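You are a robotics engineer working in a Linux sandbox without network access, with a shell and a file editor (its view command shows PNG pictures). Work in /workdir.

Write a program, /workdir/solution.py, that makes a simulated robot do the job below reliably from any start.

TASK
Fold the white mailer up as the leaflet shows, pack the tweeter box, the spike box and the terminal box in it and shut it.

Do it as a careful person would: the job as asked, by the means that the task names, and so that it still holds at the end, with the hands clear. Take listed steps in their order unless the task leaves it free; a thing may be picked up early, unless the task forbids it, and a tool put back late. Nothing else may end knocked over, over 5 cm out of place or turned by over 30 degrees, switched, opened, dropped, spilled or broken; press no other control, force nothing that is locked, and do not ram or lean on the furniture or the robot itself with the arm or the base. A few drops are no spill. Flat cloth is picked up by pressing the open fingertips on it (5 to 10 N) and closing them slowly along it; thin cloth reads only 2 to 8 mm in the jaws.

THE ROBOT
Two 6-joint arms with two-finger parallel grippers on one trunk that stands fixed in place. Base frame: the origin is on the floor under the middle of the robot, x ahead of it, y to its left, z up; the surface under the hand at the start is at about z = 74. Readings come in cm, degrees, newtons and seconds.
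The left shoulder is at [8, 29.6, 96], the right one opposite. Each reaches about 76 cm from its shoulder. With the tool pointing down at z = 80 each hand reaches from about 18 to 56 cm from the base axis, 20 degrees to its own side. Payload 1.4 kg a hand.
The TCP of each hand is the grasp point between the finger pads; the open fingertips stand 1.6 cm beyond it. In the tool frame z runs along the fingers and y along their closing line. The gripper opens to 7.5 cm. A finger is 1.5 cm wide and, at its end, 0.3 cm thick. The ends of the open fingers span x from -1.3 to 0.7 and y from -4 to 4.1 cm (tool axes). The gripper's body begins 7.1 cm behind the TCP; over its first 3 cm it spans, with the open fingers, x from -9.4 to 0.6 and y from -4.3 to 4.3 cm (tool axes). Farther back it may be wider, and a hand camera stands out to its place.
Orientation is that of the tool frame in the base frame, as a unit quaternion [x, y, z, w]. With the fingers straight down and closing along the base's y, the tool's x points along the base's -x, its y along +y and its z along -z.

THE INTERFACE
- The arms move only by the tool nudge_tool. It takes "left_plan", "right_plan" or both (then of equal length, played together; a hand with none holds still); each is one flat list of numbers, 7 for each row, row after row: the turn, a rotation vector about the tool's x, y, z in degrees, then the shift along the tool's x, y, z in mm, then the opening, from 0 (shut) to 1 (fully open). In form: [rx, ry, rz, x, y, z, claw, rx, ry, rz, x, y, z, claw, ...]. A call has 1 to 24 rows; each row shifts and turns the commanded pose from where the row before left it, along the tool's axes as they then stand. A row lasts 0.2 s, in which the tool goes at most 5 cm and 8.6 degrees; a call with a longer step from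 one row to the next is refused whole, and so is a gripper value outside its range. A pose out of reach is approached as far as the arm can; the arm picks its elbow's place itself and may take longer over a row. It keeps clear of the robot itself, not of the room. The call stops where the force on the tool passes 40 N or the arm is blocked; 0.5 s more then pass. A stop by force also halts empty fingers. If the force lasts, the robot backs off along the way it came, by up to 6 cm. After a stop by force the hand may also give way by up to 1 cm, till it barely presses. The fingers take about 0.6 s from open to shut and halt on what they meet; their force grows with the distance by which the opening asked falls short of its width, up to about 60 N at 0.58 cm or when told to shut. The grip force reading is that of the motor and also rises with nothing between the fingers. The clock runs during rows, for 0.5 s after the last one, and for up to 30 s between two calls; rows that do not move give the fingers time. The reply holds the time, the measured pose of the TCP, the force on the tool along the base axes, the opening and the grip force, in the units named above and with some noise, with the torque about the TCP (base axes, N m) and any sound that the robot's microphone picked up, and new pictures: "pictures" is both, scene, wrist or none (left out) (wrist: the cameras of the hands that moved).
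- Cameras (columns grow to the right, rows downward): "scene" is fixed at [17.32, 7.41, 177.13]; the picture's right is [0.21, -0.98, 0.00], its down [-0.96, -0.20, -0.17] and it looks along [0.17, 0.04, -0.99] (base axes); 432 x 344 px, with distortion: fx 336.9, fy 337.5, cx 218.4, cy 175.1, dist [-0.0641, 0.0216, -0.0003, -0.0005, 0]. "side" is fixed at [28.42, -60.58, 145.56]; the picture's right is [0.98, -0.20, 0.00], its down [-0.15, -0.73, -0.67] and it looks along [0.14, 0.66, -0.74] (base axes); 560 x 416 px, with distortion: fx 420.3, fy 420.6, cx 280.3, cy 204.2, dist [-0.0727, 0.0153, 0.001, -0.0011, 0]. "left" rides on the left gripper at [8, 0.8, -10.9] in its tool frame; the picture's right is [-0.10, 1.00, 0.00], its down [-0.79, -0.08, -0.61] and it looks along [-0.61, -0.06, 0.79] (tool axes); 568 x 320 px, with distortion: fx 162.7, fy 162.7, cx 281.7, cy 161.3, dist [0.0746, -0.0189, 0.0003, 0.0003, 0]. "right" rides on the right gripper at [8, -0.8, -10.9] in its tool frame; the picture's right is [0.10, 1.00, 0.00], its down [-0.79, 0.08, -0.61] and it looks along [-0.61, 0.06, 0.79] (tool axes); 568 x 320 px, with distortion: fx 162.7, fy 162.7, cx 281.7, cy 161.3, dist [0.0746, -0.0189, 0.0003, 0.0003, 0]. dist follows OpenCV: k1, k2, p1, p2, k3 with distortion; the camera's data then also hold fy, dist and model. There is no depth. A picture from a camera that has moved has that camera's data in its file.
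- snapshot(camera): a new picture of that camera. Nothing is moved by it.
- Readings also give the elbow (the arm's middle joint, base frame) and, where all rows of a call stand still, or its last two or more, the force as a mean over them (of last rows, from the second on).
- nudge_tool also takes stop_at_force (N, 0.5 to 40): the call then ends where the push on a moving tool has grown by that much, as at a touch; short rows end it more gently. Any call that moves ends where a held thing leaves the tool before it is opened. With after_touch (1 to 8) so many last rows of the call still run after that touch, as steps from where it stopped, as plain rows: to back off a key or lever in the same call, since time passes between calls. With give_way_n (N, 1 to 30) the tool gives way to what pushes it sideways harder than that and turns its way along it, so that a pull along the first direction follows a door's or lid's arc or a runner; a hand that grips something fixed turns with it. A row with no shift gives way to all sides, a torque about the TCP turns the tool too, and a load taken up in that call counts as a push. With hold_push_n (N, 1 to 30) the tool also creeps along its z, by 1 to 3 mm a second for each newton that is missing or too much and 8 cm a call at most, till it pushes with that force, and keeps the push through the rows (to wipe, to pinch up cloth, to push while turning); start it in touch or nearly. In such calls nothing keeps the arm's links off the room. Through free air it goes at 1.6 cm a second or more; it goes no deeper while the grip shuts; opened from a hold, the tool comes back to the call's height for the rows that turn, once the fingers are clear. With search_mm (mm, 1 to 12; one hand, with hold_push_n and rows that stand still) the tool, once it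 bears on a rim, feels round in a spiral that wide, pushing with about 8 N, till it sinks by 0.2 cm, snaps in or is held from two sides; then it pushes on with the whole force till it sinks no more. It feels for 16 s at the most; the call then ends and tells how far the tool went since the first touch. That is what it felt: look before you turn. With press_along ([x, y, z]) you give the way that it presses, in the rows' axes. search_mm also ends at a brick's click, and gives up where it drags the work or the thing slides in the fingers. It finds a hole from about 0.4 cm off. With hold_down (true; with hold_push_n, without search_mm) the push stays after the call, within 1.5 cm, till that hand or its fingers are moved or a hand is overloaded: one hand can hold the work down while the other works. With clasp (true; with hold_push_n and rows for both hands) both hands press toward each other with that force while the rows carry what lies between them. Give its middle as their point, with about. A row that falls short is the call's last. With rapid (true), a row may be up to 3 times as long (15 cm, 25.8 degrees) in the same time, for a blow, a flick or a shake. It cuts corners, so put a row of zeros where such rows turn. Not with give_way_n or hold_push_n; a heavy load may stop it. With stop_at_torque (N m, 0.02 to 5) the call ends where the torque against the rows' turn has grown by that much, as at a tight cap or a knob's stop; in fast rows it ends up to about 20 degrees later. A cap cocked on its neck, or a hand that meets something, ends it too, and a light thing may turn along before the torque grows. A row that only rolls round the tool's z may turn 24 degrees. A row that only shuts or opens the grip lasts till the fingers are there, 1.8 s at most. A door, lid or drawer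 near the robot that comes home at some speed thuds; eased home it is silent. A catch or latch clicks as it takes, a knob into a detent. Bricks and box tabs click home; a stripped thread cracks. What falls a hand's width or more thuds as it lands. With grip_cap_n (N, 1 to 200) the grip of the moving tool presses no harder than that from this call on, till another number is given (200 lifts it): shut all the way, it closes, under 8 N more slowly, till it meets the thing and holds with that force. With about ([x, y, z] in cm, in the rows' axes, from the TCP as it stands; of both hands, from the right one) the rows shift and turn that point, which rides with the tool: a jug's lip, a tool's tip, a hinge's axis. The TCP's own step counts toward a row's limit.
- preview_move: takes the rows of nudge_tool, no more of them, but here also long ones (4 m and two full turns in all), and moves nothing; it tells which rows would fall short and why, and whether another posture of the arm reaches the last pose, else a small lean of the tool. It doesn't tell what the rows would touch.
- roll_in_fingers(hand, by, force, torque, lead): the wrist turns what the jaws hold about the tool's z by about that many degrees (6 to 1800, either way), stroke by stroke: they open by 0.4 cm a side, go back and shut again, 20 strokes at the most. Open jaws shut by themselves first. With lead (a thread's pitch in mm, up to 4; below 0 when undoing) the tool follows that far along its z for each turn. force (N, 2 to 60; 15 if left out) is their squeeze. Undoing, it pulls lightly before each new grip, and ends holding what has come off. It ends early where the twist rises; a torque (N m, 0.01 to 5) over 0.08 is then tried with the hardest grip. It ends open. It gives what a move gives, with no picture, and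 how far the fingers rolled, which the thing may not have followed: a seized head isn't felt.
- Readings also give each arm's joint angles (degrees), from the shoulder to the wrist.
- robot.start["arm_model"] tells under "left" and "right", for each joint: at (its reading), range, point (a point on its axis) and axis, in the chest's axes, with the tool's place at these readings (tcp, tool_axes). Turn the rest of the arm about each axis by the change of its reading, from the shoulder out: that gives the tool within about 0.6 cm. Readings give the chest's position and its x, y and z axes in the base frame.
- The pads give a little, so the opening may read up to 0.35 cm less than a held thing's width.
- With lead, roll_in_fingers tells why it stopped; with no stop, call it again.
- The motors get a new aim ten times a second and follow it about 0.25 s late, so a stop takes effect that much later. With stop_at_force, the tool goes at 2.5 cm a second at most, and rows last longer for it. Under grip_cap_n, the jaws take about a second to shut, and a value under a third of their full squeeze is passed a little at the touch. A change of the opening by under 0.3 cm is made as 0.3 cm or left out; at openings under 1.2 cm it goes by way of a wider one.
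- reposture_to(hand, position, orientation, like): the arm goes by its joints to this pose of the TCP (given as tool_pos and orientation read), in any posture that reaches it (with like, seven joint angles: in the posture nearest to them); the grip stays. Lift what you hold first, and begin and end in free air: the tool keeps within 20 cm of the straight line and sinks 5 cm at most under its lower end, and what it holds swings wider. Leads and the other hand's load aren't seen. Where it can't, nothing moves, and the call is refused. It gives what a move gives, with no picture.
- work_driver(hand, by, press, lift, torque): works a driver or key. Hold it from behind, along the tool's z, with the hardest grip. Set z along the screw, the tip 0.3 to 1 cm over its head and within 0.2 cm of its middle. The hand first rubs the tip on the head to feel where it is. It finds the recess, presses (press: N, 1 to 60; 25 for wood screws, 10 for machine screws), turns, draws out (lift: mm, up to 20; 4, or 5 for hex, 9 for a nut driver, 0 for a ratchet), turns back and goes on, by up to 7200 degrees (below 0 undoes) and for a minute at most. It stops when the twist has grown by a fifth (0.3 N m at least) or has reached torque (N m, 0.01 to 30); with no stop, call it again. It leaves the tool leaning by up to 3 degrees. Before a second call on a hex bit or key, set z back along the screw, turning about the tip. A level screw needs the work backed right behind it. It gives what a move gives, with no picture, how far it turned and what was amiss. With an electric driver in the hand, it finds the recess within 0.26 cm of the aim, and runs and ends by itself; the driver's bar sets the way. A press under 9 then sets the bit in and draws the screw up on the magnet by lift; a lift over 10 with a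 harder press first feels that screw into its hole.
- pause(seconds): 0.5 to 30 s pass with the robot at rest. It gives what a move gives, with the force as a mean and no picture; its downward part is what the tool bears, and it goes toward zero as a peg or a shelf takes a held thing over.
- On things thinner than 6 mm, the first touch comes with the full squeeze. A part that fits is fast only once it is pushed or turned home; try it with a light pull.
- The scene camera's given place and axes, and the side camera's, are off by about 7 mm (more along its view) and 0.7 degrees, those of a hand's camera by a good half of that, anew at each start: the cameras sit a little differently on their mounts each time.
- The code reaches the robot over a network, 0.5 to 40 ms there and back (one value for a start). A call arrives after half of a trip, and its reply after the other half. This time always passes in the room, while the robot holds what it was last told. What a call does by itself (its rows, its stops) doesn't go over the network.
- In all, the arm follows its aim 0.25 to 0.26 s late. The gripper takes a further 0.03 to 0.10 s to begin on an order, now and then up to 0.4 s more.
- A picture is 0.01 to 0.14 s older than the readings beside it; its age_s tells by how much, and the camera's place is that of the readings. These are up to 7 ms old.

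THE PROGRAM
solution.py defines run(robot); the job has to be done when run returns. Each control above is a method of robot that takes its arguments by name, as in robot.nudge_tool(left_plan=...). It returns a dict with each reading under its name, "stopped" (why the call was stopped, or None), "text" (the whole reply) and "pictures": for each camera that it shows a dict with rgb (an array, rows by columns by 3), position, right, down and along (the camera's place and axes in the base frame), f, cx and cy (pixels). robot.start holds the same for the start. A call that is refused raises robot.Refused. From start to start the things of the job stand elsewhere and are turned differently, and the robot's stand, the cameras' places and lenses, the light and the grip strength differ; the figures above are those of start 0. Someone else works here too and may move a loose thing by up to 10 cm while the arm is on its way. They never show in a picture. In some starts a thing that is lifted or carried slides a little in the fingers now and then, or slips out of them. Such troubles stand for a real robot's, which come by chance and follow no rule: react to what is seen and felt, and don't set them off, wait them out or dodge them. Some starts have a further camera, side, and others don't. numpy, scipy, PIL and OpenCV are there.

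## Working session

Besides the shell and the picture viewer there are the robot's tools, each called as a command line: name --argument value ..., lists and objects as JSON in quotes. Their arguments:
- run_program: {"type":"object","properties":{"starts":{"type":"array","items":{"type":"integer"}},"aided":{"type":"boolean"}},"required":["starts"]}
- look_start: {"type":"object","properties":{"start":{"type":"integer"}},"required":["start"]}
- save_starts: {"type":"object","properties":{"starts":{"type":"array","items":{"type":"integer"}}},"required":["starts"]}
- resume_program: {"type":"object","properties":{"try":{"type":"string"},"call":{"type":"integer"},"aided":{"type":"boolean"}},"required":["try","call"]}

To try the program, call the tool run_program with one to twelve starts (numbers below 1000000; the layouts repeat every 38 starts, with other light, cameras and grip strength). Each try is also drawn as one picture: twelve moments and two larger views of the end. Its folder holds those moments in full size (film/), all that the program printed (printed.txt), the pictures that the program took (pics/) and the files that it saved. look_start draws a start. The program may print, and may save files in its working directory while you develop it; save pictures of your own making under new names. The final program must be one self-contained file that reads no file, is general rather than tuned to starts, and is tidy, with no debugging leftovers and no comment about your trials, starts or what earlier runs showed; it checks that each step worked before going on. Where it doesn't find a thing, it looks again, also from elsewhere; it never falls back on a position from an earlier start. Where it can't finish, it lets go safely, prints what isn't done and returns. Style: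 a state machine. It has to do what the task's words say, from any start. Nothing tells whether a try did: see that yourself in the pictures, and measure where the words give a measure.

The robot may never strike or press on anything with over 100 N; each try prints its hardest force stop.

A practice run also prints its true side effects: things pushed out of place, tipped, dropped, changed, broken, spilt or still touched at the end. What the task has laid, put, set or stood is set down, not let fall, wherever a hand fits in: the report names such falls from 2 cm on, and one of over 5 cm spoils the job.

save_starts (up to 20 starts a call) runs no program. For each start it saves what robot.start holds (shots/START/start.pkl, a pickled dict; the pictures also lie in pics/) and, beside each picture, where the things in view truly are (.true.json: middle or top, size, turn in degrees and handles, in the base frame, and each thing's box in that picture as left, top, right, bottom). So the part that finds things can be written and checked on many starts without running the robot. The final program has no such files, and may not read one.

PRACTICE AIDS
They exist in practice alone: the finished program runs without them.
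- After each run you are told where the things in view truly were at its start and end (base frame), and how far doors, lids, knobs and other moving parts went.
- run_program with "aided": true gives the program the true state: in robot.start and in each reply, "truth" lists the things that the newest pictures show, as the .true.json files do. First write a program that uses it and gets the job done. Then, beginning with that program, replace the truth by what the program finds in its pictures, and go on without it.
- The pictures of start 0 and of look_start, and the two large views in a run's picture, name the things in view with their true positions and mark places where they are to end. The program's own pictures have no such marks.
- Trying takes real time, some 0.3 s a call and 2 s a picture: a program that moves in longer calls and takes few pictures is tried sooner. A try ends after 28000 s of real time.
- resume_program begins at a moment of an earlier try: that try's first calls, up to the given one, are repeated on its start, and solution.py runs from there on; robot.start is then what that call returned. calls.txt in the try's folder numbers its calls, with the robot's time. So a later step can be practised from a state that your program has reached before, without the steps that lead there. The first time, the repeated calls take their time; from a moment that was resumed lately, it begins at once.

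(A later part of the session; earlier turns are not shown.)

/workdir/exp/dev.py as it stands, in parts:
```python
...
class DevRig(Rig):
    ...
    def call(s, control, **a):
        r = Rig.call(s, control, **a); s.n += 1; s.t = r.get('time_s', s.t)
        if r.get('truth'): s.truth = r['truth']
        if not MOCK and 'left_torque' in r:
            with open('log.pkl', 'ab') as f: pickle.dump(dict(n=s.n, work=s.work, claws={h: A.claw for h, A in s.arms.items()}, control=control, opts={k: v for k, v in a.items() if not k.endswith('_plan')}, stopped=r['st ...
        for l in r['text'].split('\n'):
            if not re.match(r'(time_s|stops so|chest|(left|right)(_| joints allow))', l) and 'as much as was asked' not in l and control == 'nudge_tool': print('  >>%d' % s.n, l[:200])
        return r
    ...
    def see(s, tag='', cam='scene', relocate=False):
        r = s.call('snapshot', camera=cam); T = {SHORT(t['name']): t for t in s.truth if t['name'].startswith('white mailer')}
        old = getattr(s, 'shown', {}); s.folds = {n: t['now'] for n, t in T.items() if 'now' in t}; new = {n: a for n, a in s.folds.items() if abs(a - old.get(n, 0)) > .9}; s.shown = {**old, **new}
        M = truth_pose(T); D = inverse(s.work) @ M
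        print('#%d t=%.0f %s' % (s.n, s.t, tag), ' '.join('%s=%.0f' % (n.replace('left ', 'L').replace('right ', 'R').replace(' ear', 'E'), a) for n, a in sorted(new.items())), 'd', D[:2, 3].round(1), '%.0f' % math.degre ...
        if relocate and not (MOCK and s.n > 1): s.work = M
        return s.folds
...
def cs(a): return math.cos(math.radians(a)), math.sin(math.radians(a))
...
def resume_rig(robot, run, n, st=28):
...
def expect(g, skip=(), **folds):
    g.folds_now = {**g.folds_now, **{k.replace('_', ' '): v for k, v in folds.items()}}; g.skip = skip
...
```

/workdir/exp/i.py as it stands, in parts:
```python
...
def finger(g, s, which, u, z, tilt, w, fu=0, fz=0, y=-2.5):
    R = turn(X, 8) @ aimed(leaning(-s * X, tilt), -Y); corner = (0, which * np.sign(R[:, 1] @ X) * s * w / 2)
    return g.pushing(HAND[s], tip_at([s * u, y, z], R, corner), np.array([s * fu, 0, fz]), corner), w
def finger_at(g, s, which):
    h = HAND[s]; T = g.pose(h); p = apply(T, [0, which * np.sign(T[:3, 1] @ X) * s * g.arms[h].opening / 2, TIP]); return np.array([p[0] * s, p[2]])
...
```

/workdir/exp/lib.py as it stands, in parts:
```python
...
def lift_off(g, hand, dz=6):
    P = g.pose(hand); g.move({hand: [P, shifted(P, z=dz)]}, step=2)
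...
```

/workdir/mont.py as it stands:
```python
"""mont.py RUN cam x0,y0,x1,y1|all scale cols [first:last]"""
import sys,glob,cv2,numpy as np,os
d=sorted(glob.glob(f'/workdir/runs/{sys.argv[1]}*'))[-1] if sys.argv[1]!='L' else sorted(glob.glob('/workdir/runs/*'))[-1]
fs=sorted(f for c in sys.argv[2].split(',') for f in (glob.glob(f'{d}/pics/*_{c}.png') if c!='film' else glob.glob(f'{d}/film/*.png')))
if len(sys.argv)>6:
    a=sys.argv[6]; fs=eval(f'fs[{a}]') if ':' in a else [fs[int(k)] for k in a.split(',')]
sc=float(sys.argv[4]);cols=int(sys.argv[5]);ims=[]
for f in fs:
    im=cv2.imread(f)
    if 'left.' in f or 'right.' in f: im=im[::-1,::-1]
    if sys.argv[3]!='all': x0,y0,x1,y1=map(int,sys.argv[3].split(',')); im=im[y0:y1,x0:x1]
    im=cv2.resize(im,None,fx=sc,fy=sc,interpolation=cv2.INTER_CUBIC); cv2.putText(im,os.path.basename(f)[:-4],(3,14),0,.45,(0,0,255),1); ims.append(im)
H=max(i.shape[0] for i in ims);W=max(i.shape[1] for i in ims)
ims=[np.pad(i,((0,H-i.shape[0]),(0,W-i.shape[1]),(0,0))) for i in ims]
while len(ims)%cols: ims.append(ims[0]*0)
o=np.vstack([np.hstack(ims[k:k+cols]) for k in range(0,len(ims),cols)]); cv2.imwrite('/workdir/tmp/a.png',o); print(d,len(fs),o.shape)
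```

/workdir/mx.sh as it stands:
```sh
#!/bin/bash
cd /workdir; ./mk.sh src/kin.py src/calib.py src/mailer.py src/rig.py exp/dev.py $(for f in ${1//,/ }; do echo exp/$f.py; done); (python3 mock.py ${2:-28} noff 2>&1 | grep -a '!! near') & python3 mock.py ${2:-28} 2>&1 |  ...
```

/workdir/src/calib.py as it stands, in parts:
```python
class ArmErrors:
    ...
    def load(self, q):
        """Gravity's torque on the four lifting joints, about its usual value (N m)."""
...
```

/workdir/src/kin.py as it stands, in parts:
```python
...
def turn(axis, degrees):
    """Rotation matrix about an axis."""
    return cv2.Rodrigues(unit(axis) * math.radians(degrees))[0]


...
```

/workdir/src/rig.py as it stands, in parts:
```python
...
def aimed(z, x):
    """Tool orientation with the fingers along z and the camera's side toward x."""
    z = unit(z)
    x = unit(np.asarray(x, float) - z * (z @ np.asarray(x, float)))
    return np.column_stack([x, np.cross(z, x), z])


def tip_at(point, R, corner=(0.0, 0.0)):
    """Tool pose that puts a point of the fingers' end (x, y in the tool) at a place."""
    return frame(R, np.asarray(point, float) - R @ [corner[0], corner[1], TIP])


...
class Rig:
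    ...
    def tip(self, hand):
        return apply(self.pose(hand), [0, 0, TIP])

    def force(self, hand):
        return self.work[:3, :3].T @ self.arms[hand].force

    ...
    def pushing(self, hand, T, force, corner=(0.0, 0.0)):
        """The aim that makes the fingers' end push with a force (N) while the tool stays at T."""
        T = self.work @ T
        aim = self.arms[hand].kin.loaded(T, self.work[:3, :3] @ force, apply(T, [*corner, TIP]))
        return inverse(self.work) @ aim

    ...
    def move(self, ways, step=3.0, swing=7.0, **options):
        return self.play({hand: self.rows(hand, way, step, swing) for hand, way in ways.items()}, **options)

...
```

resume_program --try "055_start28" --call 123 --aided true

```text
start 28: the program ran to its end; ended at 230 s after 26 calls; force stops 0; side effects: mailer is still touched; mailer left inner is still touched; picture: runs/058_start28/film.png
truly, at the start (base frame, cm): white mailer middle [35.5, 1.8, 74.1], turned -90.0 degrees; tweeter box middle [50.2, 34.7, 74.9], turned 11.0 degrees; white mailer inside top [35.9, 1.8, 74.3], turned -90.0 degrees; spike box middle [58.6, -23.6, 74.8], turned 80.0 degrees; terminal box middle [41.7, -29.9, 74.8], turned 43.0 degrees; white mailer left outer wall middle [35.4, 15.8, 74.1], turned to -0.0 degrees (shut 90.0, open 0.0); white mailer left front ear middle [26.0, 14.4, 74.1], turned to -0.0 degrees (shut 90.0, open 0.0); white mailer left wall top middle [35.4, 19.8, 74.1], turned to 0.0 degrees (shut 90.0, open 0.0); red lead middle [36.4, -63.0, 74.3]; white mailer front wall middle [25.9, 1.8, 74.1], turned to -0.0 degrees (shut 90.0, open 0.0); white mailer left back ear middle [44.8, 14.5, 74.1], turned to 0.0 degrees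 (shut 90.0, open 0.0); white mailer left inner wall middle [35.4, 23.7, 74.1], turned to 0.0 degrees (shut 90.0, open 0.0); white mailer back wall middle [45.0, 1.8, 74.1], turned to -0.0 degrees (shut 90.0, open 0.0); red plug middle [48.8, -60.6, 74.7], turned -90.0 degrees; red plug middle [48.8, -65.4, 74.7], turned -90.0 degrees; white mailer right front ear middle [26.1, -10.9, 74.1], turned to -0.0 degrees (shut 90.0, open 0.0)
truly, at the end (base frame, cm): white mailer middle [36.6, -0.7, 74.1], turned -89.0 degrees; tweeter box middle [50.2, 34.7, 74.9], turned 11.0 degrees; white mailer inside top [37.0, -0.7, 74.3], turned -89.0 degrees; spike box middle [58.6, -23.6, 74.8], turned 80.0 degrees; terminal box middle [39.1, -31.9, 74.8], turned 67.0 degrees; white mailer left front ear middle [33.0, 9.2, 77.9], turned to 89.4 degrees (shut 90.0, open 0.0); white mailer left inner wall middle [36.5, 7.8, 78.7], turned to 118.2 degrees (shut 90.0, open 0.0); white mailer left outer wall middle [36.5, 9.6, 77.8], turned to 89.1 degrees (shut 90.0, open 0.0); white mailer left wall top middle [36.5, 9.5, 81.7], turned to 38.5 degrees (shut 90.0, open 0.0); white mailer left back ear middle [40.0, 9.3, 77.8], turned to 89.4 degrees (shut 90.0, open 0.0); white mailer right outer wall middle [36.7, -14.7, 74.1], turned to 0.0 degrees (shut 90.0, open 0.0); white mailer front wall middle [30.4, -0.8, 77.8], turned to 85.4 degrees (shut 90.0, open 0.0); white mailer right front ear middle [30.2, -13.4, 77.6], turned to -7.1 degrees (shut 90.0, open 0.0); white mailer back wall middle [42.8, -0.7, 77.8], turned to 85.8 degrees (shut 90.0, open 0.0); white mailer right back ear middle [44.5, -12.8, 77.5], turned to -37.6 degrees (shut 90.0, open 0.0); white mailer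 right wall top middle [36.8, -18.7, 74.2], turned to 0.1 degrees (shut 90.0, open 0.0)
truly, parts that move: white mailer left outer wall turns from 90 (shut) to 0 (open) degrees: -0 at the start, -0 to 90.5 on the way, 89.1 at the end; white mailer left front ear turns from 90 (shut) to 0 (open) degrees: -0 at the start, -0 to 90 on the way, 89.4 at the end; white mailer left wall top turns from 90 (shut) to 0 (open) degrees: 0 at the start, -0.7 to 53.2 on the way, 38.5 at the end; white mailer front wall turns from 90 (shut) to 0 (open) degrees: -0 at the start, -0 to 85.4 on the way, 85.4 at the end; white mailer left back ear turns from 90 (shut) to 0 (open) degrees: 0 at the start, 0 to 90 on the way, 89.4 at the end; white mailer left inner wall turns from 90 (shut) to 0 (open) degrees: 0 at the start, 0 to 139.3 on the way, 118.2 at the end; white mailer back wall turns from 90 (shut) to 0 (open) degrees: -0 at the start, -0 to 87.7 on the way, 85.8 at the end; white mailer right front ear turns from 90 (shut) to 0 (open) degrees: -0 at the start, -7.1 to -0 on the way, -7.1 at the end
  in [ 0.13 -0.03 -0.01] [-10.2  -0.2   5.5]
  pried 58.0 r 7.66 [-5.  -1.8  6. ]
#131 t=213 rel back=88 front=84 LbackE=84 LfrontE=87 Linner=22 RbackE=-38 RfrontE=-7 d [-0.1 -0.1] 1 
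#133 t=216 under is [24.57  1.2 ] F [-1.7  0.9 -1.7] g 0.0 lid=-19 d [-0.1 -0.1] 1 
#135 t=219 up is [ 9.81 12.46] F [-1.3  0.6  1.6] g 7.46 back=86 LbackE=86 Linner=50 Louter=65 Ltop=12 d [-0.1 -0.1] 1 
#137 t=220 top is [ 7.13 10.59] F [-1.4 -0.9  0.6] g 7.45 LbackE=87 Linner=68 Louter=72 Ltop=13 d [-0.1 -0.1] 1 
#139 t=222 flat is [6.79 7.82] F [-0.7 -0.7  0.8] g 7.45 Linner=96 Louter=69 d [-0.1 -0.1] 1 
#141 t=224 over is [7.69 5.97] F [-0.7 -0.5  3.4] g 3.46 front=85 LbackE=89 LfrontE=89 Linner=119 Louter=85 Ltop=10 d [-0.1 -0.1] 1 
#143 t=225 down is [8.17 4.64] F [-0.3  0.1  4.3] g 2.36 LbackE=90 LfrontE=90 Linner=139 Louter=90 Ltop=11 d [-0.1 -0.1] 1 
#145 t=226 near is [8.96 4.52] F [0.1 0.9 6. ] g 1.44 Linner=129 Ltop=37 d [-0.1 -0.1] 1 
#147 t=228 squeeze is [9.47 4.38] F [-0.5 -1.2  5.4] g 0.87 Linner=125 Ltop=53 d [-0.1 -0.1] 1 
#149 t=230 open is [8.03 3.87] F [0.9 0.2 2.2] g 2.96 Linner=118 Louter=89 Ltop=38 d [-0.1 -0.1] 1
```

```bash
cd /workdir; cat > tmp/palm.py <<'E'
import cv2,numpy as np,json,glob
f=sorted(glob.glob('/workdir/runs/058*/pics/*_left.png'))
im=cv2.imread('/workdir/shots/28/pics/000_left.png') if False else cv2.imread(glob.glob('/workdir/shots/28/pics/*left.png')[0]); J=json.load(open(glob.glob('/workdir/shots/28/pics/*left.json')[0])); print(J)
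C=np.array([8,.8,-10.9]); R=np.array([[-.10,1,0],[-.79,-.08,-.61],[-.61,-.06,.79]]); u,_,v=np.linalg.svd(R); R=u@v
K=np.array([[J['f'],0,J['cx']],[0,J.get('fy',J['f']),J['cy']],[0,0,1]]); D=np.array(J['dist'])
S=3; im=cv2.resize(im,None,fx=S,fy=S,interpolation=cv2.INTER_CUBIC); im=(255*(im/255.)**.55).astype(np.uint8)
def pr(P): return (cv2.projectPoints((np.array(P,float)-C)@R.T,np.zeros(3),np.zeros(3),K,D)[0].reshape(-1,2)*S+1).astype(int)
for x,z,col in [(.6,-7.1,(0,0,255)),(-1,-7.1,(0,255,0)),(-2.5,-7.1,(255,0,0)),(.3,1.6,(0,255,255))]:
    cv2.polylines(im,[pr([(x,y,z) for y in np.linspace(-4.3,4.3,9)])],False,col,1)
cv2.imwrite('/workdir/tmp/a.png',im[::-1,::-1][:600,300:1400])
E
python3 tmp/palm.py; cp tmp/a.png tmp/b.png; python3 mont.py 058 left,side all 1 3 2:11
```

```text
{'position': [23.72, 10.91, 106.14], 'right': [0.0996, 0.995, -0.0098], 'down': [0.7832, -0.0723, 0.6175], 'along': [0.6137, -0.0692, -0.7865], 'f': 162.7, 'cx': 281.7, 'cy': 161.3, 'fy': 162.7, 'dist': [0.0746, -0.0189, 0.0003, 0.0003, 0], 'model': 'radial', 'age_s': 0.121}
/workdir/runs/058_start28 9 (1248, 1704, 3)
```

View /workdir/tmp/b.png

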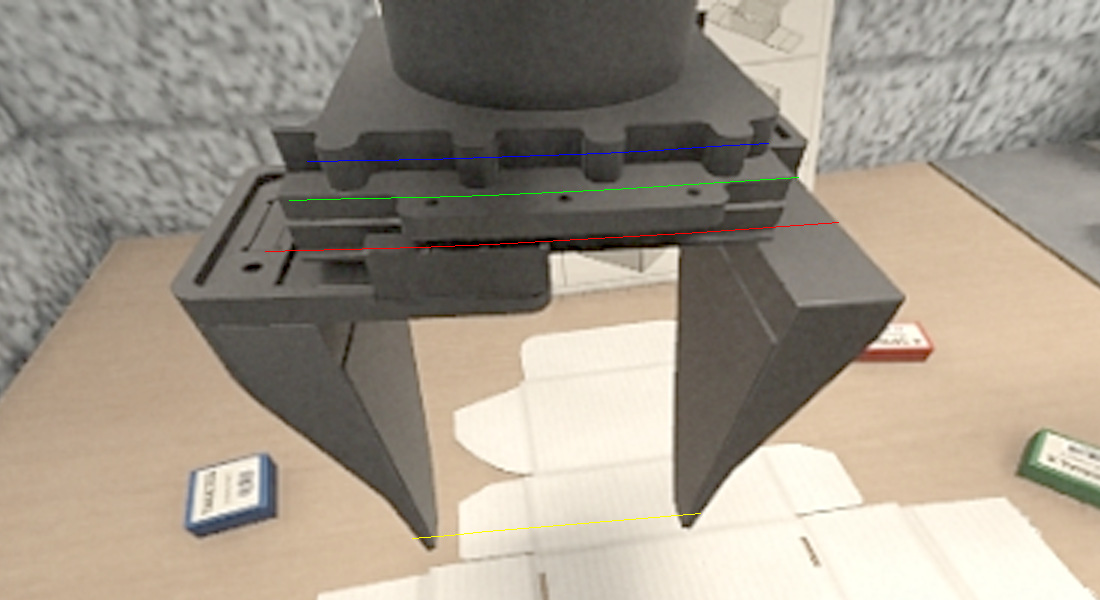

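View /workdir/tmp/a.png

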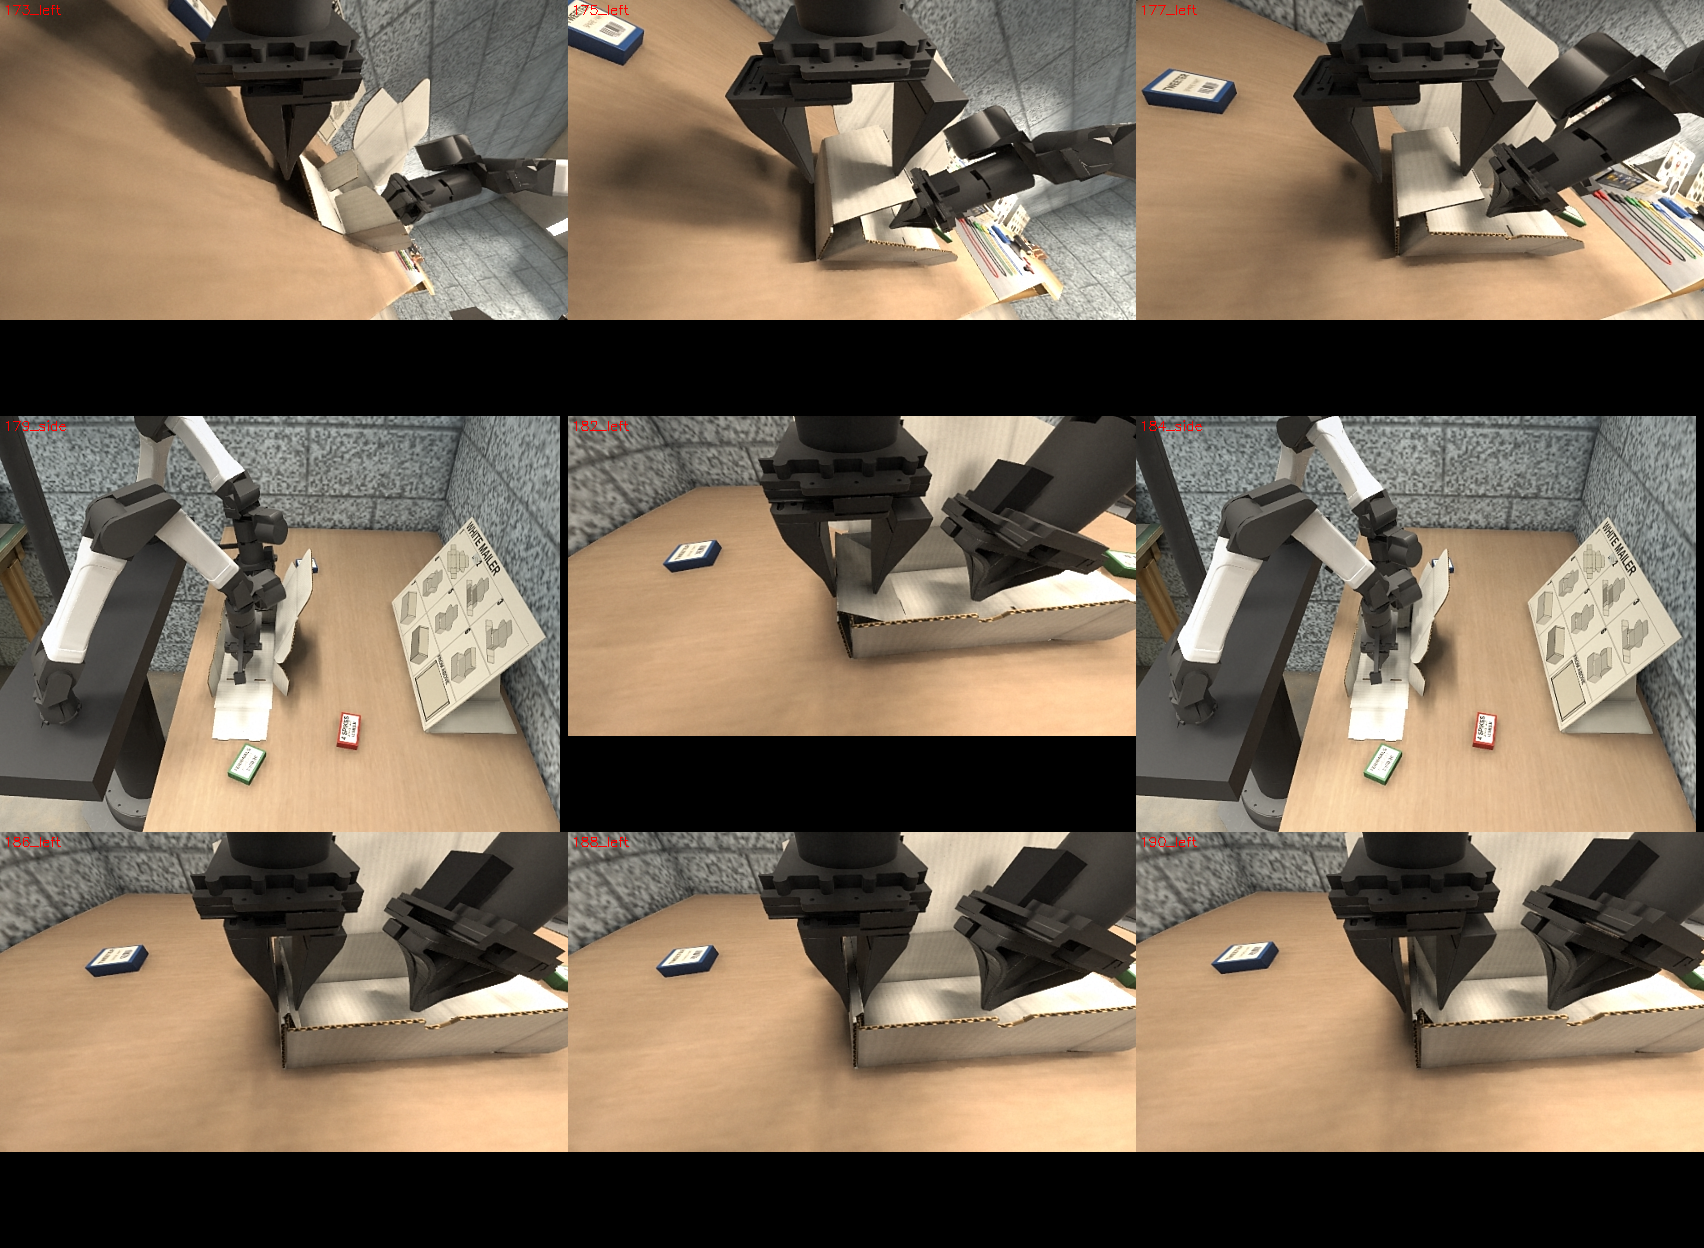

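```bash
cd /workdir; cat > exp/i1.py <<'E'
def run(robot):
    g = resume_rig(robot, '058', 146); h = 'left'; s = -1
    expect(g, ('outer', 'top', 'inner'), front=85, back=88, lid=-17, left_front_ear=88, left_back_ear=88)
    def go(y, z, lean, w, f=0):
        T = tip_at([s * 10, y, z], turn(X, lean) @ aimed(-Z, -Y))
        g.move({h: (g.pushing(h, T, -Z * f), w)}, step=.8); g.see('%s F %s g %s' % (g.tip(h), g.force(h), g.arms[h].opening), cam=h)
    g.move({h: [1.4] * 2})
    go(-1, 2.5, 14, 1.4); go(0, 1.5, 18, 1.4); go(0, .8, 18, 1.4); go(0, .8, 18, 1.4, 10)
    go(1, 3.5, 35, 1.4); go(1.5, 2.2, 35, 1.4); go(1.5, 1.5, 35, 1.4, 5); go(1.5, 1.2, 35, 1.4, 15); go(1.5, 1.2, 35, 1.4, 25)
    go(1.5, 2.2, 35, 1.4); g.move({h: [4] * 3}); g.see('open', cam=h)
E
./mx.sh lib,h,i,i1
```

```text
  !! body -2.3 left call 164
  !! body -1.9 left call 166
mock done 12 calls 18.200000000000003
  !! near call 147 l finger-left front ear 0.4 row 0; l finger-left back ear 0.6 row 0
  !! near call 148 l finger-left front ear 0.4 row 1; l finger-left back ear 0.4 row 0
  !! near call 150 l finger-left front ear 0.4 row 1; l finger-left back ear 0.4 row 1
  !! near call 152 l finger-left front ear 0.4 row 0; l finger-left back ear 0.4 row 0
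  !! near call 154 l finger-left front ear 0.4 row 0; l finger-left back ear 0.4 row 0
  !! near call 156 l finger-left front ear 0.4 row 3; l finger-left back ear 0.4 row 0
  !! near call 158 l finger-left front ear 0.4 row 1; l finger-left back ear 0.4 row 1
  !! near call 160 l finger-left front ear 0.4 row 0; l finger-left back ear 0.4 row 0
  !! near call 162 l plate-left front ear 0.3 row 0; l finger-left back ear 0.4 row 0
  !! near call 164 l plate-left front ear 0.3 row 0; l finger-left back ear 0.4 row 0
  !! near call 166 l finger-left front ear 0.4 row 1; l finger-left back ear 0.4 row 1
```

resume_program --try "058_start28" --call 146 --aided true

```text
start 28: the program ran to its end; ended at 244 s after 23 calls; force stops 0; side effects: mailer is still touched; mailer left roll is still touched; picture: runs/059_start28/film.png
truly, at the start (base frame, cm): white mailer middle [35.5, 1.8, 74.1], turned -90.0 degrees; tweeter box middle [50.2, 34.7, 74.9], turned 11.0 degrees; white mailer inside top [35.9, 1.8, 74.3], turned -90.0 degrees; spike box middle [58.6, -23.6, 74.8], turned 80.0 degrees; terminal box middle [41.7, -29.9, 74.8], turned 43.0 degrees; white mailer left outer wall middle [35.4, 15.8, 74.1], turned to -0.0 degrees (shut 90.0, open 0.0); white mailer left front ear middle [26.0, 14.4, 74.1], turned to -0.0 degrees (shut 90.0, open 0.0); white mailer left wall top middle [35.4, 19.8, 74.1], turned to 0.0 degrees (shut 90.0, open 0.0); red lead middle [36.4, -63.0, 74.3]; white mailer front wall middle [25.9, 1.8, 74.1], turned to -0.0 degrees (shut 90.0, open 0.0); white mailer left back ear middle [44.8, 14.5, 74.1], turned to 0.0 degrees (shut 90.0, open 0.0); white mailer left inner wall middle [35.4, 23.7,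 74.1], turned to 0.0 degrees (shut 90.0, open 0.0); white mailer back wall middle [45.0, 1.8, 74.1], turned to -0.0 degrees (shut 90.0, open 0.0); red plug middle [48.8, -60.6, 74.7], turned -90.0 degrees; red plug middle [48.8, -65.4, 74.7], turned -90.0 degrees; white mailer right front ear middle [26.1, -10.9, 74.1], turned to -0.0 degrees (shut 90.0, open 0.0)
truly, at the end (base frame, cm): white mailer middle [36.6, -0.7, 74.1], turned -90.0 degrees; tweeter box middle [50.2, 34.7, 74.9], turned 11.0 degrees; spike box middle [58.6, -23.6, 74.8], turned 80.0 degrees; terminal box middle [39.1, -31.9, 74.8], turned 67.0 degrees; white mailer left inner wall middle [36.6, 8.8, 78.1], turned to 107.4 degrees (shut 90.0, open 0.0); white mailer left outer wall middle [36.6, 9.6, 77.8], turned to 89.7 degrees (shut 90.0, open 0.0); white mailer left front ear middle [33.0, 9.3, 77.9], turned to 89.5 degrees (shut 90.0, open 0.0); white mailer left back ear middle [40.1, 9.3, 77.8], turned to 89.5 degrees (shut 90.0, open 0.0); white mailer left wall top middle [36.6, 9.3, 81.6], turned to 69.5 degrees (shut 90.0, open 0.0); white mailer right outer wall middle [36.7, -14.7, 74.2], turned to 0.0 degrees (shut 90.0, open 0.0); white mailer front wall middle [30.4, -0.8, 77.8], turned to 85.5 degrees (shut 90.0, open 0.0); white mailer right front ear middle [30.2, -13.4, 77.6], turned to -7.0 degrees (shut 90.0, open 0.0); white mailer back wall middle [42.8, -0.7, 77.8], turned to 85.8 degrees (shut 90.0, open 0.0); white mailer right back ear middle [44.5, -12.8, 77.5], turned to -37.6 degrees (shut 90.0, open 0.0); white mailer right wall top middle [36.7, -18.7, 74.2], turned to 0.1 degrees (shut 90.0, open 0.0); white mailer left lid wing middle [45.2, 11.3, 86.7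], turned to 0.1 degrees (shut 90.0, open 0.0)
truly, parts that move: white mailer left outer wall turns from 90 (shut) to 0 (open) degrees: -0 at the start, -0 to 90.5 on the way, 89.7 at the end; white mailer left front ear turns from 90 (shut) to 0 (open) degrees: -0 at the start, -0 to 90 on the way, 89.5 at the end; white mailer left wall top turns from 90 (shut) to 0 (open) degrees: 0 at the start, -0.7 to 69.5 on the way, 69.5 at the end; white mailer front wall turns from 90 (shut) to 0 (open) degrees: -0 at the start, -0 to 85.5 on the way, 85.5 at the end; white mailer left back ear turns from 90 (shut) to 0 (open) degrees: 0 at the start, 0 to 90 on the way, 89.5 at the end; white mailer left inner wall turns from 90 (shut) to 0 (open) degrees: 0 at the start, 0 to 139.3 on the way, 107.4 at the end; white mailer back wall turns from 90 (shut) to 0 (open) degrees: -0 at the start, -0 to 87.7 on the way, 85.8 at the end; white mailer right front ear turns from 90 (shut) to 0 (open) degrees: -0 at the start, -7.1 to -0 on the way, -7 at the end
#149 t=230 [-9.74 -1.87  3.19] F [0.5 0.2 4.7] g 1.42 back=86 front=85 LbackE=90 LfrontE=90 Linner=124 Louter=90 Ltop=48 RbackE=-38 RfrontE=-7 d [-0.1 -0.1] 1 
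#151 t=231 [-9.88 -1.3   2.32] F [ 0.7 -1.9  2.3] g 1.41 Ltop=50 d [-0.1 -0.1] 1 
#153 t=232 [-9.87 -0.99  1.75] F [-0.3 -1.4  4.7] g 1.41 Linner=123 d [-0.1 -0.1] 1 
#155 t=234 [-9.9  -0.89  0.26] F [ 0.4 -1.5  7.4] g 1.39 Linner=122 Ltop=54 d [-0.1 -0.1] 1 
#157 t=236 [-9.97 -0.28  2.42] F [ 1.7  1.  -4.7] g 1.4 Ltop=52 d [-0.1 -0.1] 1 
#159 t=237 [-9.99 -0.08  2.13] F [-0.7 -3.5  3.9] g 1.4  d [-0.1 -0.1] 1 
#161 t=238 [-9.96  0.23  1.37] F [-1.  -3.   9.8] g 1.39 Ltop=53 d [-0.1 -0.1] 1 
#163 t=240 [-9.92  0.01  1.07] F [ 0.8 -2.6 22.7] g 1.36 Linner=114 Ltop=62 d [-0.1 -0.1] 1 
  >>164 left hand out of reach, approached as far as the arm can: row 1 (row 1: the arm would meet the robot's body; short by 0.4 cm and 1.0 degrees)
#165 t=241 [-9.93 -0.    1.03] F [ 1.4 -2.6 22.5] g 1.35 Linner=112 Ltop=64 d [-0.1 -0.1] 1 
#167 t=242 [-10.07   0.08   0.99] F [ 1.8 -3.  18.3] g 1.34 Linner=108 Ltop=69 d [-0.1 -0.1] 1 
#169 t=244 open  d [-0.1 -0.1] 0
```

```bash
cd /workdir; cat > exp/i1.py <<'E'
def run(robot):
    g = resume_rig(robot, '059', 166); h = 'left'; s = -1
    def go(y, z, lean, w, f=0):
        T = tip_at([s * 10, y, z], turn(X, lean) @ aimed(-Z, -Y))
        r = g.move({h: (g.pushing(h, T, -Z * f), w)}, step=.8); g.see('%s F %s g %s' % (g.tip(h), g.force(h), g.arms[h].opening), cam=h); return r
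    g.move({h: [1.4] * 2})
    print(go(1.5, 2.2, 35, 1.4)['text']); go(2.5, 2.4, 33, 1.4); go(2.5, 1, 33, 1.4, 12); go(2.5, 1, 33, 1.4, 20); go(2.5, 1, 33, 1.4, 27); g.call('pause', seconds=2); go(2.5, 1, 33, 1.4, 32)
    go(2.5, 3, 33, 1.4); g.move({h: [4] * 3}); g.see('open', cam=h); lift_off(g, h, 8); g.see('up', cam=h)
E
./mx.sh lib,h,i,i1
```

```text
  !! body -1.5 left call 176
  !! body -2.8 left call 179
  !! body -2.5 left call 181
mock done 10 calls 17.2
```

resume_program --try "059_start28" --call 166 --aided true

```text
start 28: the program ran to its end; ended at 257 s after 20 calls; force stops 0; side effects: mailer is still touched; mailer left inner is still touched; picture: runs/060_start28/film.png
truly, at the start (base frame, cm): white mailer middle [35.5, 1.8, 74.1], turned -90.0 degrees; tweeter box middle [50.2, 34.7, 74.9], turned 11.0 degrees; white mailer inside top [35.9, 1.8, 74.3], turned -90.0 degrees; spike box middle [58.6, -23.6, 74.8], turned 80.0 degrees; terminal box middle [41.7, -29.9, 74.8], turned 43.0 degrees; white mailer left outer wall middle [35.4, 15.8, 74.1], turned to -0.0 degrees (shut 90.0, open 0.0); white mailer left front ear middle [26.0, 14.4, 74.1], turned to -0.0 degrees (shut 90.0, open 0.0); white mailer left wall top middle [35.4, 19.8, 74.1], turned to 0.0 degrees (shut 90.0, open 0.0); red lead middle [36.4, -63.0, 74.3]; white mailer front wall middle [25.9, 1.8, 74.1], turned to -0.0 degrees (shut 90.0, open 0.0); white mailer left back ear middle [44.8, 14.5, 74.1], turned to 0.0 degrees (shut 90.0, open 0.0); white mailer left inner wall middle [35.4, 23.7, 74.1], turned to 0.0 degrees (shut 90.0, open 0.0); white mailer back wall middle [45.0, 1.8, 74.1], turned to -0.0 degrees (shut 90.0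, open 0.0); red plug middle [48.8, -60.6, 74.7], turned -90.0 degrees; red plug middle [48.8, -65.4, 74.7], turned -90.0 degrees; white mailer right front ear middle [26.1, -10.9, 74.1], turned to -0.0 degrees (shut 90.0, open 0.0)
truly, at the end (base frame, cm): white mailer middle [36.2, -0.4, 74.1], turned -88.0 degrees; tweeter box middle [50.2, 34.7, 74.9], turned 11.0 degrees; spike box middle [58.6, -23.6, 74.8], turned 80.0 degrees; terminal box middle [39.1, -31.9, 74.8], turned 67.0 degrees; white mailer left front ear middle [32.2, 9.4, 77.9], turned to 89.9 degrees (shut 90.0, open 0.0); white mailer left outer wall middle [35.8, 9.9, 77.8], turned to 90.3 degrees (shut 90.0, open 0.0); white mailer left inner wall middle [35.8, 9.3, 78.2], turned to 118.1 degrees (shut 90.0, open 0.0); white mailer left wall top middle [35.8, 9.5, 81.6], turned to 61.6 degrees (shut 90.0, open 0.0); white mailer left back ear middle [39.3, 9.7, 77.8], turned to 89.9 degrees (shut 90.0, open 0.0); white mailer right outer wall middle [36.8, -14.4, 74.2], turned to 0.1 degrees (shut 90.0, open 0.0); white mailer front wall middle [30.0, -0.7, 77.8], turned to 84.2 degrees (shut 90.0, open 0.0); white mailer right front ear middle [30.2, -13.3, 77.6], turned to -7.0 degrees (shut 90.0, open 0.0); white mailer back wall middle [42.4, -0.2, 77.8], turned to 85.8 degrees (shut 90.0, open 0.0); white mailer right back ear middle [44.5, -12.2, 77.5], turned to -37.6 degrees (shut 90.0, open 0.0); white mailer right wall top middle [37.0, -18.4, 74.2], turned to 0.1 degrees (shut 90.0, open 0.0); white mailer left lid wing middle [44.4, 11.9, 86.7], turned to 0.1 degrees (shut 90.0, open 0.0)
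truly, parts that move: white mailer left outer wall turns from 90 (shut) to 0 (open) degrees: -0 at the start, -0 to 90.5 on the way, 90.3 at the end; white mailer left front ear turns from 90 (shut) to 0 (open) degrees: -0 at the start, -0 to 90 on the way, 89.9 at the end; white mailer left wall top turns from 90 (shut) to 0 (open) degrees: 0 at the start, 0 to 69.7 on the way, 61.6 at the end; white mailer front wall turns from 90 (shut) to 0 (open) degrees: -0 at the start, -0 to 85.5 on the way, 84.2 at the end; white mailer left back ear turns from 90 (shut) to 0 (open) degrees: 0 at the start, 0 to 90 on the way, 89.9 at the end; white mailer left inner wall turns from 90 (shut) to 0 (open) degrees: 0 at the start, 0 to 124.8 on the way, 118.1 at the end; white mailer back wall turns from 90 (shut) to 0 (open) degrees: -0 at the start, -0 to 85.8 on the way, 85.8 at the end; white mailer right front ear turns from 90 (shut) to 0 (open) degrees: -0 at the start, -7.1 to -0 on the way, -7 at the end
#169 t=244 [-10.07   0.08   1.  ] F [ 1.6 -3.7 17.8] g 1.34 back=86 front=86 LbackE=90 LfrontE=90 Linner=107 Louter=90 Ltop=70 RbackE=-38 RfrontE=-7 d [-0.1 -0.1] 0 
time_s: 244.1
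left_tool_pos: [35.46, 8.37, 76.92]
left_orientation: [-0.016, 0.958, -0.027, 0.285]
left_force: [-3.7, -1.6, 17.8]
left_mean force: [-3.14, -1.78, 18.31]
left_torque: [0.16, 0.58, 0.16]
left_opening: 1.34
left_grasp_force: 0.1
left_joint angles: [40.7, 25.0, 0.0, 131.9, -4.7, 108.9, 37.9]
left_elbow: [15.98, 21.39, 119.9]
right_tool_pos: [35.81, -6.88, 75.83]
right_orientation: [0.702, -0.691, -0.134, -0.113]
right_force: [0.2, -2.5, 19.0]
right_mean force: [0.39, -1.89, 19.53]
right_torque: [-0.1, -0.02, 0.01]
right_opening: 0.0
right_grasp_force: 40.5
right_joint angles: [35.4, 35.7, 0.0, 111.1, 22.8, 72.7, -53.9]
right_elbow: [20.19, -19.89, 117.41]
left joints allow a turn about the tool's z of: [160.0, -80.0]
chest position: [-0.05, -0.01, 96.02]
chest axes: [[1.0, 0.0, 0.0005], [0.0, 1.0, 0.0001], [-0.0005, -0.0001, 1.0]]
#171 t=245 [-10.19  -0.07   0.66] F [-0.6 -6.9 18.8] g 1.39  d [-0.1 -0.1] 0 
  >>172 left hand out of reach, approached as far as the arm can: row 8 (row 8: the arm would meet the robot's body; short by 0.4 cm and 1.0 degrees)
#173 t=247 [-10.44  -0.65  -0.11] F [ 2.9 -5.3 34.7] g 1.35  d [-0.1 -0.1] 0 
  >>174 left hand out of reach, approached as far as the arm can: row 1 (row 1: the arm would meet the robot's body; short by 0.7 cm and 1.0 degrees)
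#175 t=248 [-10.43  -0.65  -0.1 ] F [ 3.2 -4.3 32.5] g 1.35  d [-0.1 -0.1] 0 
  >>176 left hand out of reach, approached as far as the arm can: row 1 (row 1: the arm would meet the robot's body; short by 0.7 cm and 1.0 degrees)
#177 t=249 [-10.43  -0.64  -0.1 ] F [ 2.1 -4.5 33.9] g 1.35  d [-0.1 -0.1] 0 
  >>179 left hand out of reach, approached as far as the arm can: row 1 (row 1: the arm would meet the robot's body; short by 1.0 cm and 1.0 degrees)
#180 t=252 [-10.44  -0.63  -0.1 ] F [ 1.7 -3.5 33. ] g 1.35  d [-0.1 -0.1] 0 
#182 t=254 [-10.26  -0.12   0.58] F [ 4.8 -4.8 22. ] g 1.34  d [-0.1 -0.1] 0 
#184 t=255 open  d [-0.1 -0.1] 0 
#186 t=257 up front=84 Linner=118 Ltop=62 d [-0.4 -0.5] 2
```

```bash
cd /workdir; cat > exp/i1.py <<'E'
def run(robot):
    g = resume_rig(robot, '059', 162); h = 'left'; s = -1
    def go(y, z, lean, w, f=0, side=0):
        T = tip_at([s * 10, y, z], turn(X, lean) @ aimed(-Z, -Y))
        r = g.move({h: (g.pushing(h, T, -Z * f + Y * side), w)}, step=.8); g.see('%s F %s g %s' % (g.tip(h), g.force(h), g.arms[h].opening), cam=h); return r
    g.call('pause', seconds=3); g.see()
    g.move({h: [0] * 3}); g.see('squeeze %s' % g.arms[h].opening); g.move({h: [1.5] * 3}); g.see()
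    go(1.5, 3, 35, 1.5); g.move({h: [4] * 3}); g.see('open', cam=h); lift_off(g, h, 8); g.see('up', cam=h)
E
./mx.sh lib,h,i,i1; sed -i 's/if not re.match(r.(time_s|stops so|chest|(left|right)(_| joints allow)).*, l) and/if (not re.match(r"(time_s|stops so|chest|(left|right)(_| joints allow))", l) or "click" in l) and/' exp/dev.py; grep -n "click" exp/dev.py; ./mx.sh lib,h,i,i1
```

```text
mock done 5 calls 7.900000000000001
  !! near call 165 l finger-front 0.3 row 0; l finger-left front ear -0.1 row 0; l finger-left outer -0.1 row 0; l finger-table -1.4 row 0
  !! near call 167 l finger-base -0.1 row 0; l finger-front -0.0 row 0; l finger-left front ear -0.1 row 0; l finger-left outer -0.1 row 0; l finger-table -1.5 row 0
  !! near call 169 l finger-base -0.1 row 0; l finger-front -0.1 row 0; l finger-left front ear 0.2 row 0; l finger-left outer -0.1 row 1; l finger-table -1.0 row 0
14:            if (not re.match(r"(time_s|stops so|chest|(left|right)(_| joints allow))", l) or "click" in l) and 'as much as was asked' not in l and control == 'nudge_tool': print('  >>%d' % s.n, l[:200])
mock done 5 calls 7.900000000000001
  !! near call 165 l finger-front 0.3 row 0; l finger-left front ear -0.1 row 0; l finger-left outer -0.1 row 0; l finger-table -1.4 row 0
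  !! near call 167 l finger-base -0.1 row 0; l finger-front -0.0 row 0; l finger-left front ear -0.1 row 0; l finger-left outer -0.1 row 0; l finger-table -1.5 row 0
  !! near call 169 l finger-base -0.1 row 0; l finger-front -0.1 row 0; l finger-left front ear 0.2 row 0; l finger-left outer -0.1 row 1; l finger-table -1.0 row 0
```

resume_program --try "059_start28" --call 162 --aided true

```text
start 28: the program ran to its end; ended at 253 s after 12 calls; force stops 0; side effects: mailer is still touched; picture: runs/061_start28/film.png
truly, at the start (base frame, cm): white mailer middle [35.5, 1.8, 74.1], turned -90.0 degrees; tweeter box middle [50.2, 34.7, 74.9], turned 11.0 degrees; white mailer inside top [35.9, 1.8, 74.3], turned -90.0 degrees; spike box middle [58.6, -23.6, 74.8], turned 80.0 degrees; terminal box middle [41.7, -29.9, 74.8], turned 43.0 degrees; white mailer left outer wall middle [35.4, 15.8, 74.1], turned to -0.0 degrees (shut 90.0, open 0.0); white mailer left front ear middle [26.0, 14.4, 74.1], turned to -0.0 degrees (shut 90.0, open 0.0); white mailer left wall top middle [35.4, 19.8, 74.1], turned to 0.0 degrees (shut 90.0, open 0.0); red lead middle [36.4, -63.0, 74.3]; white mailer front wall middle [25.9, 1.8, 74.1], turned to -0.0 degrees (shut 90.0, open 0.0); white mailer left back ear middle [44.8, 14.5, 74.1], turned to 0.0 degrees (shut 90.0, open 0.0); white mailer left inner wall middle [35.4, 23.7, 74.1], turned to 0.0 degrees (shut 90.0, open 0.0); white mailer back wall middle [45.0, 1.8, 74.1], turned to -0.0 degrees (shut 90.0, open 0.0); red plug middle [48.8, -60.6, 74.7], turned -90.0 degrees; red plug middle [48.8, -65.4, 74.7], turned -90.0 degrees; white mailer right front ear middle [26.1, -10.9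, 74.1], turned to -0.0 degrees (shut 90.0, open 0.0)
truly, at the end (base frame, cm): white mailer middle [36.6, -0.7, 74.1], turned -90.0 degrees; tweeter box middle [50.2, 34.7, 74.9], turned 11.0 degrees; white mailer inside top [37.0, -0.7, 74.3], turned -90.0 degrees; spike box middle [58.6, -23.6, 74.8], turned 80.0 degrees; terminal box middle [39.1, -31.9, 74.8], turned 67.0 degrees; white mailer left inner wall middle [36.5, 10.7, 81.4], turned to 75.0 degrees (shut 90.0, open 0.0); white mailer left wall top middle [36.5, 14.2, 80.2], turned to 39.0 degrees (shut 90.0, open 0.0); white mailer right outer wall middle [36.7, -14.7, 74.1], turned to 0.0 degrees (shut 90.0, open 0.0); white mailer left front ear middle [33.0, 9.4, 77.9], turned to 87.4 degrees (shut 90.0, open 0.0); white mailer front wall middle [30.4, -0.8, 77.8], turned to 85.1 degrees (shut 90.0, open 0.0); white mailer left back ear middle [40.1, 9.6, 77.8], turned to 84.0 degrees (shut 90.0, open 0.0); white mailer right front ear middle [30.2, -13.4, 77.6], turned to -7.0 degrees (shut 90.0, open 0.0); white mailer left outer wall middle [36.5, 11.9, 77.0], turned to 51.5 degrees (shut 90.0, open 0.0); white mailer left lid wing middle [45.3, 11.3, 86.7], turned to 0.1 degrees (shut 90.0, open 0.0); white mailer back wall middle [42.8, -0.7, 77.8], turned to 85.8 degrees (shut 90.0, open 0.0); white mailer right back ear middle [44.5, -12.8, 77.5], turned to -37.6 degrees (shut 90.0, open 0.0)
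truly, parts that move: white mailer left outer wall turns from 90 (shut) to 0 (open) degrees: -0 at the start, -0 to 90.5 on the way, 51.5 at the end; white mailer left front ear turns from 90 (shut) to 0 (open) degrees: -0 at the start, -0 to 90 on the way, 87.4 at the end; white mailer left wall top turns from 90 (shut) to 0 (open) degrees: 0 at the start, 0 to 70.2 on the way, 39 at the end; white mailer front wall turns from 90 (shut) to 0 (open) degrees: -0 at the start, -0 to 85.5 on the way, 85.1 at the end; white mailer left back ear turns from 90 (shut) to 0 (open) degrees: 0 at the start, 0 to 90 on the way, 84 at the end; white mailer left inner wall turns from 90 (shut) to 0 (open) degrees: 0 at the start, 0 to 124.8 on the way, 75 at the end; white mailer back wall turns from 90 (shut) to 0 (open) degrees: -0 at the start, -0 to 85.8 on the way, 85.8 at the end; white mailer right front ear turns from 90 (shut) to 0 (open) degrees: -0 at the start, -7.1 to -0 on the way, -7 at the end
#164 t=244  back=86 front=86 LbackE=90 LfrontE=90 Linner=111 Louter=90 Ltop=65 RbackE=-38 RfrontE=-7 d [-0.1 -0.1] 1 
#166 t=245 squeeze 0.84 Ltop=69 d [-0.1 -0.1] 0 
#168 t=247  Linner=105 Ltop=70 d [-0.1 -0.1] 0 
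#170 t=250 [-10.02   0.56   2.27] F [ 0.7 -0.3 -1. ] g 1.33 Linner=116 Ltop=60 d [-0.1 -0.1] 0 
#172 t=251 open Linner=108 Ltop=54 d [-0.1 -0.1] 0 
#174 t=253 up LbackE=84 LfrontE=87 Linner=75 Louter=52 Ltop=39 d [-0.1 -0.1] 0
```

```bash
cd /workdir; cat >> exp/i.py <<'E'
def side_roll(g, s, dz=0, debug=True, d=2.6):
    h = HAND[s]; K = lambda u, z, *k: finger(g, s, -1, u, z + dz, *k)
    def A(cu, cz, a, r, t, w, f): return K(cu + r * cs(a)[0], cz + r * cs(a)[1], t, w, -f * cs(a)[1], f * cs(a)[0])
    def go(way, tag, step=1.5, cam=h):
        g.move({h: way}, step=step)
        if debug: g.see('%s is %s F %s g %s' % (tag, finger_at(g, s, -1), g.force(h), g.arms[h].opening), cam=cam)
    B = lambda *k: A(10.33, .15, *k)
    C = lambda a, t, out, f: A(10.33, 7.45, a, d, t, min(7.5, (out - 10.33 - d * cs(a)[0]) / cs(t)[0]), f)
    go([K(27.5, 4, 45, 0), K(27.3, 1.5, 55, 0), K(24.3, 1.5, 55, 0)], 'under', 1.5)
    go([B(20, 13.3, 58, 0, .5), B(40, 12.8, 62, 0, 1), B(60, 12.4, 62, 0, 1)], 'lift', 2)
    go([B(40, 12.4, 64, 0, 0), B(27, 11.5, 66, 0, 0), B(24, 9.5, 66, 0, 0)], 'free', 2)
    go([B(40, 9.5, 64, 0, .7), B(60, 9.5, 56, 0, 1.3), B(80, 9.5, 42, 2, 1.3), B(97, 9.5, 28, 4.5, 2.5)], 'up')
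    go([C(125, 24, 13, 5)], 'top', .8); go([C(145, 20, 12.5, 5)], 'top', .8); go([C(165, 15, 12, 4.5)], 'top', .8); go([C(185, 8, 11.3, 4.5)], 'top', .8)
    go([C(205, 2, 10.8, 4)], 'top', .8); go([C(222, 0, 10.5, 3)], 'top', .8)
    T = lambda z: tip_at([s * 10, -2.5, z + dz], turn(X, 8) @ aimed(-Z, -Y)); go([(T(5), 1.5)], 'near', .8); go([(T(3.5), 1.5), (T(2), 1.5)], 'deep', .8); go([0] * 4, 'squeeze')
    go([4] * 3, 'open')
E
cat > exp/i1.py <<'E'
def run(robot):
    g = resume_rig(robot, '058', 131)
    expect(g, ('outer', 'top', 'inner', 'ear'), front=85, back=88, lid=-17, left_front_ear=88, left_back_ear=88)
    side_roll(g, -1, 0)
E
./mx.sh lib,h,i,i1
```

```text
mock done 14 calls 19.000000000000004
```

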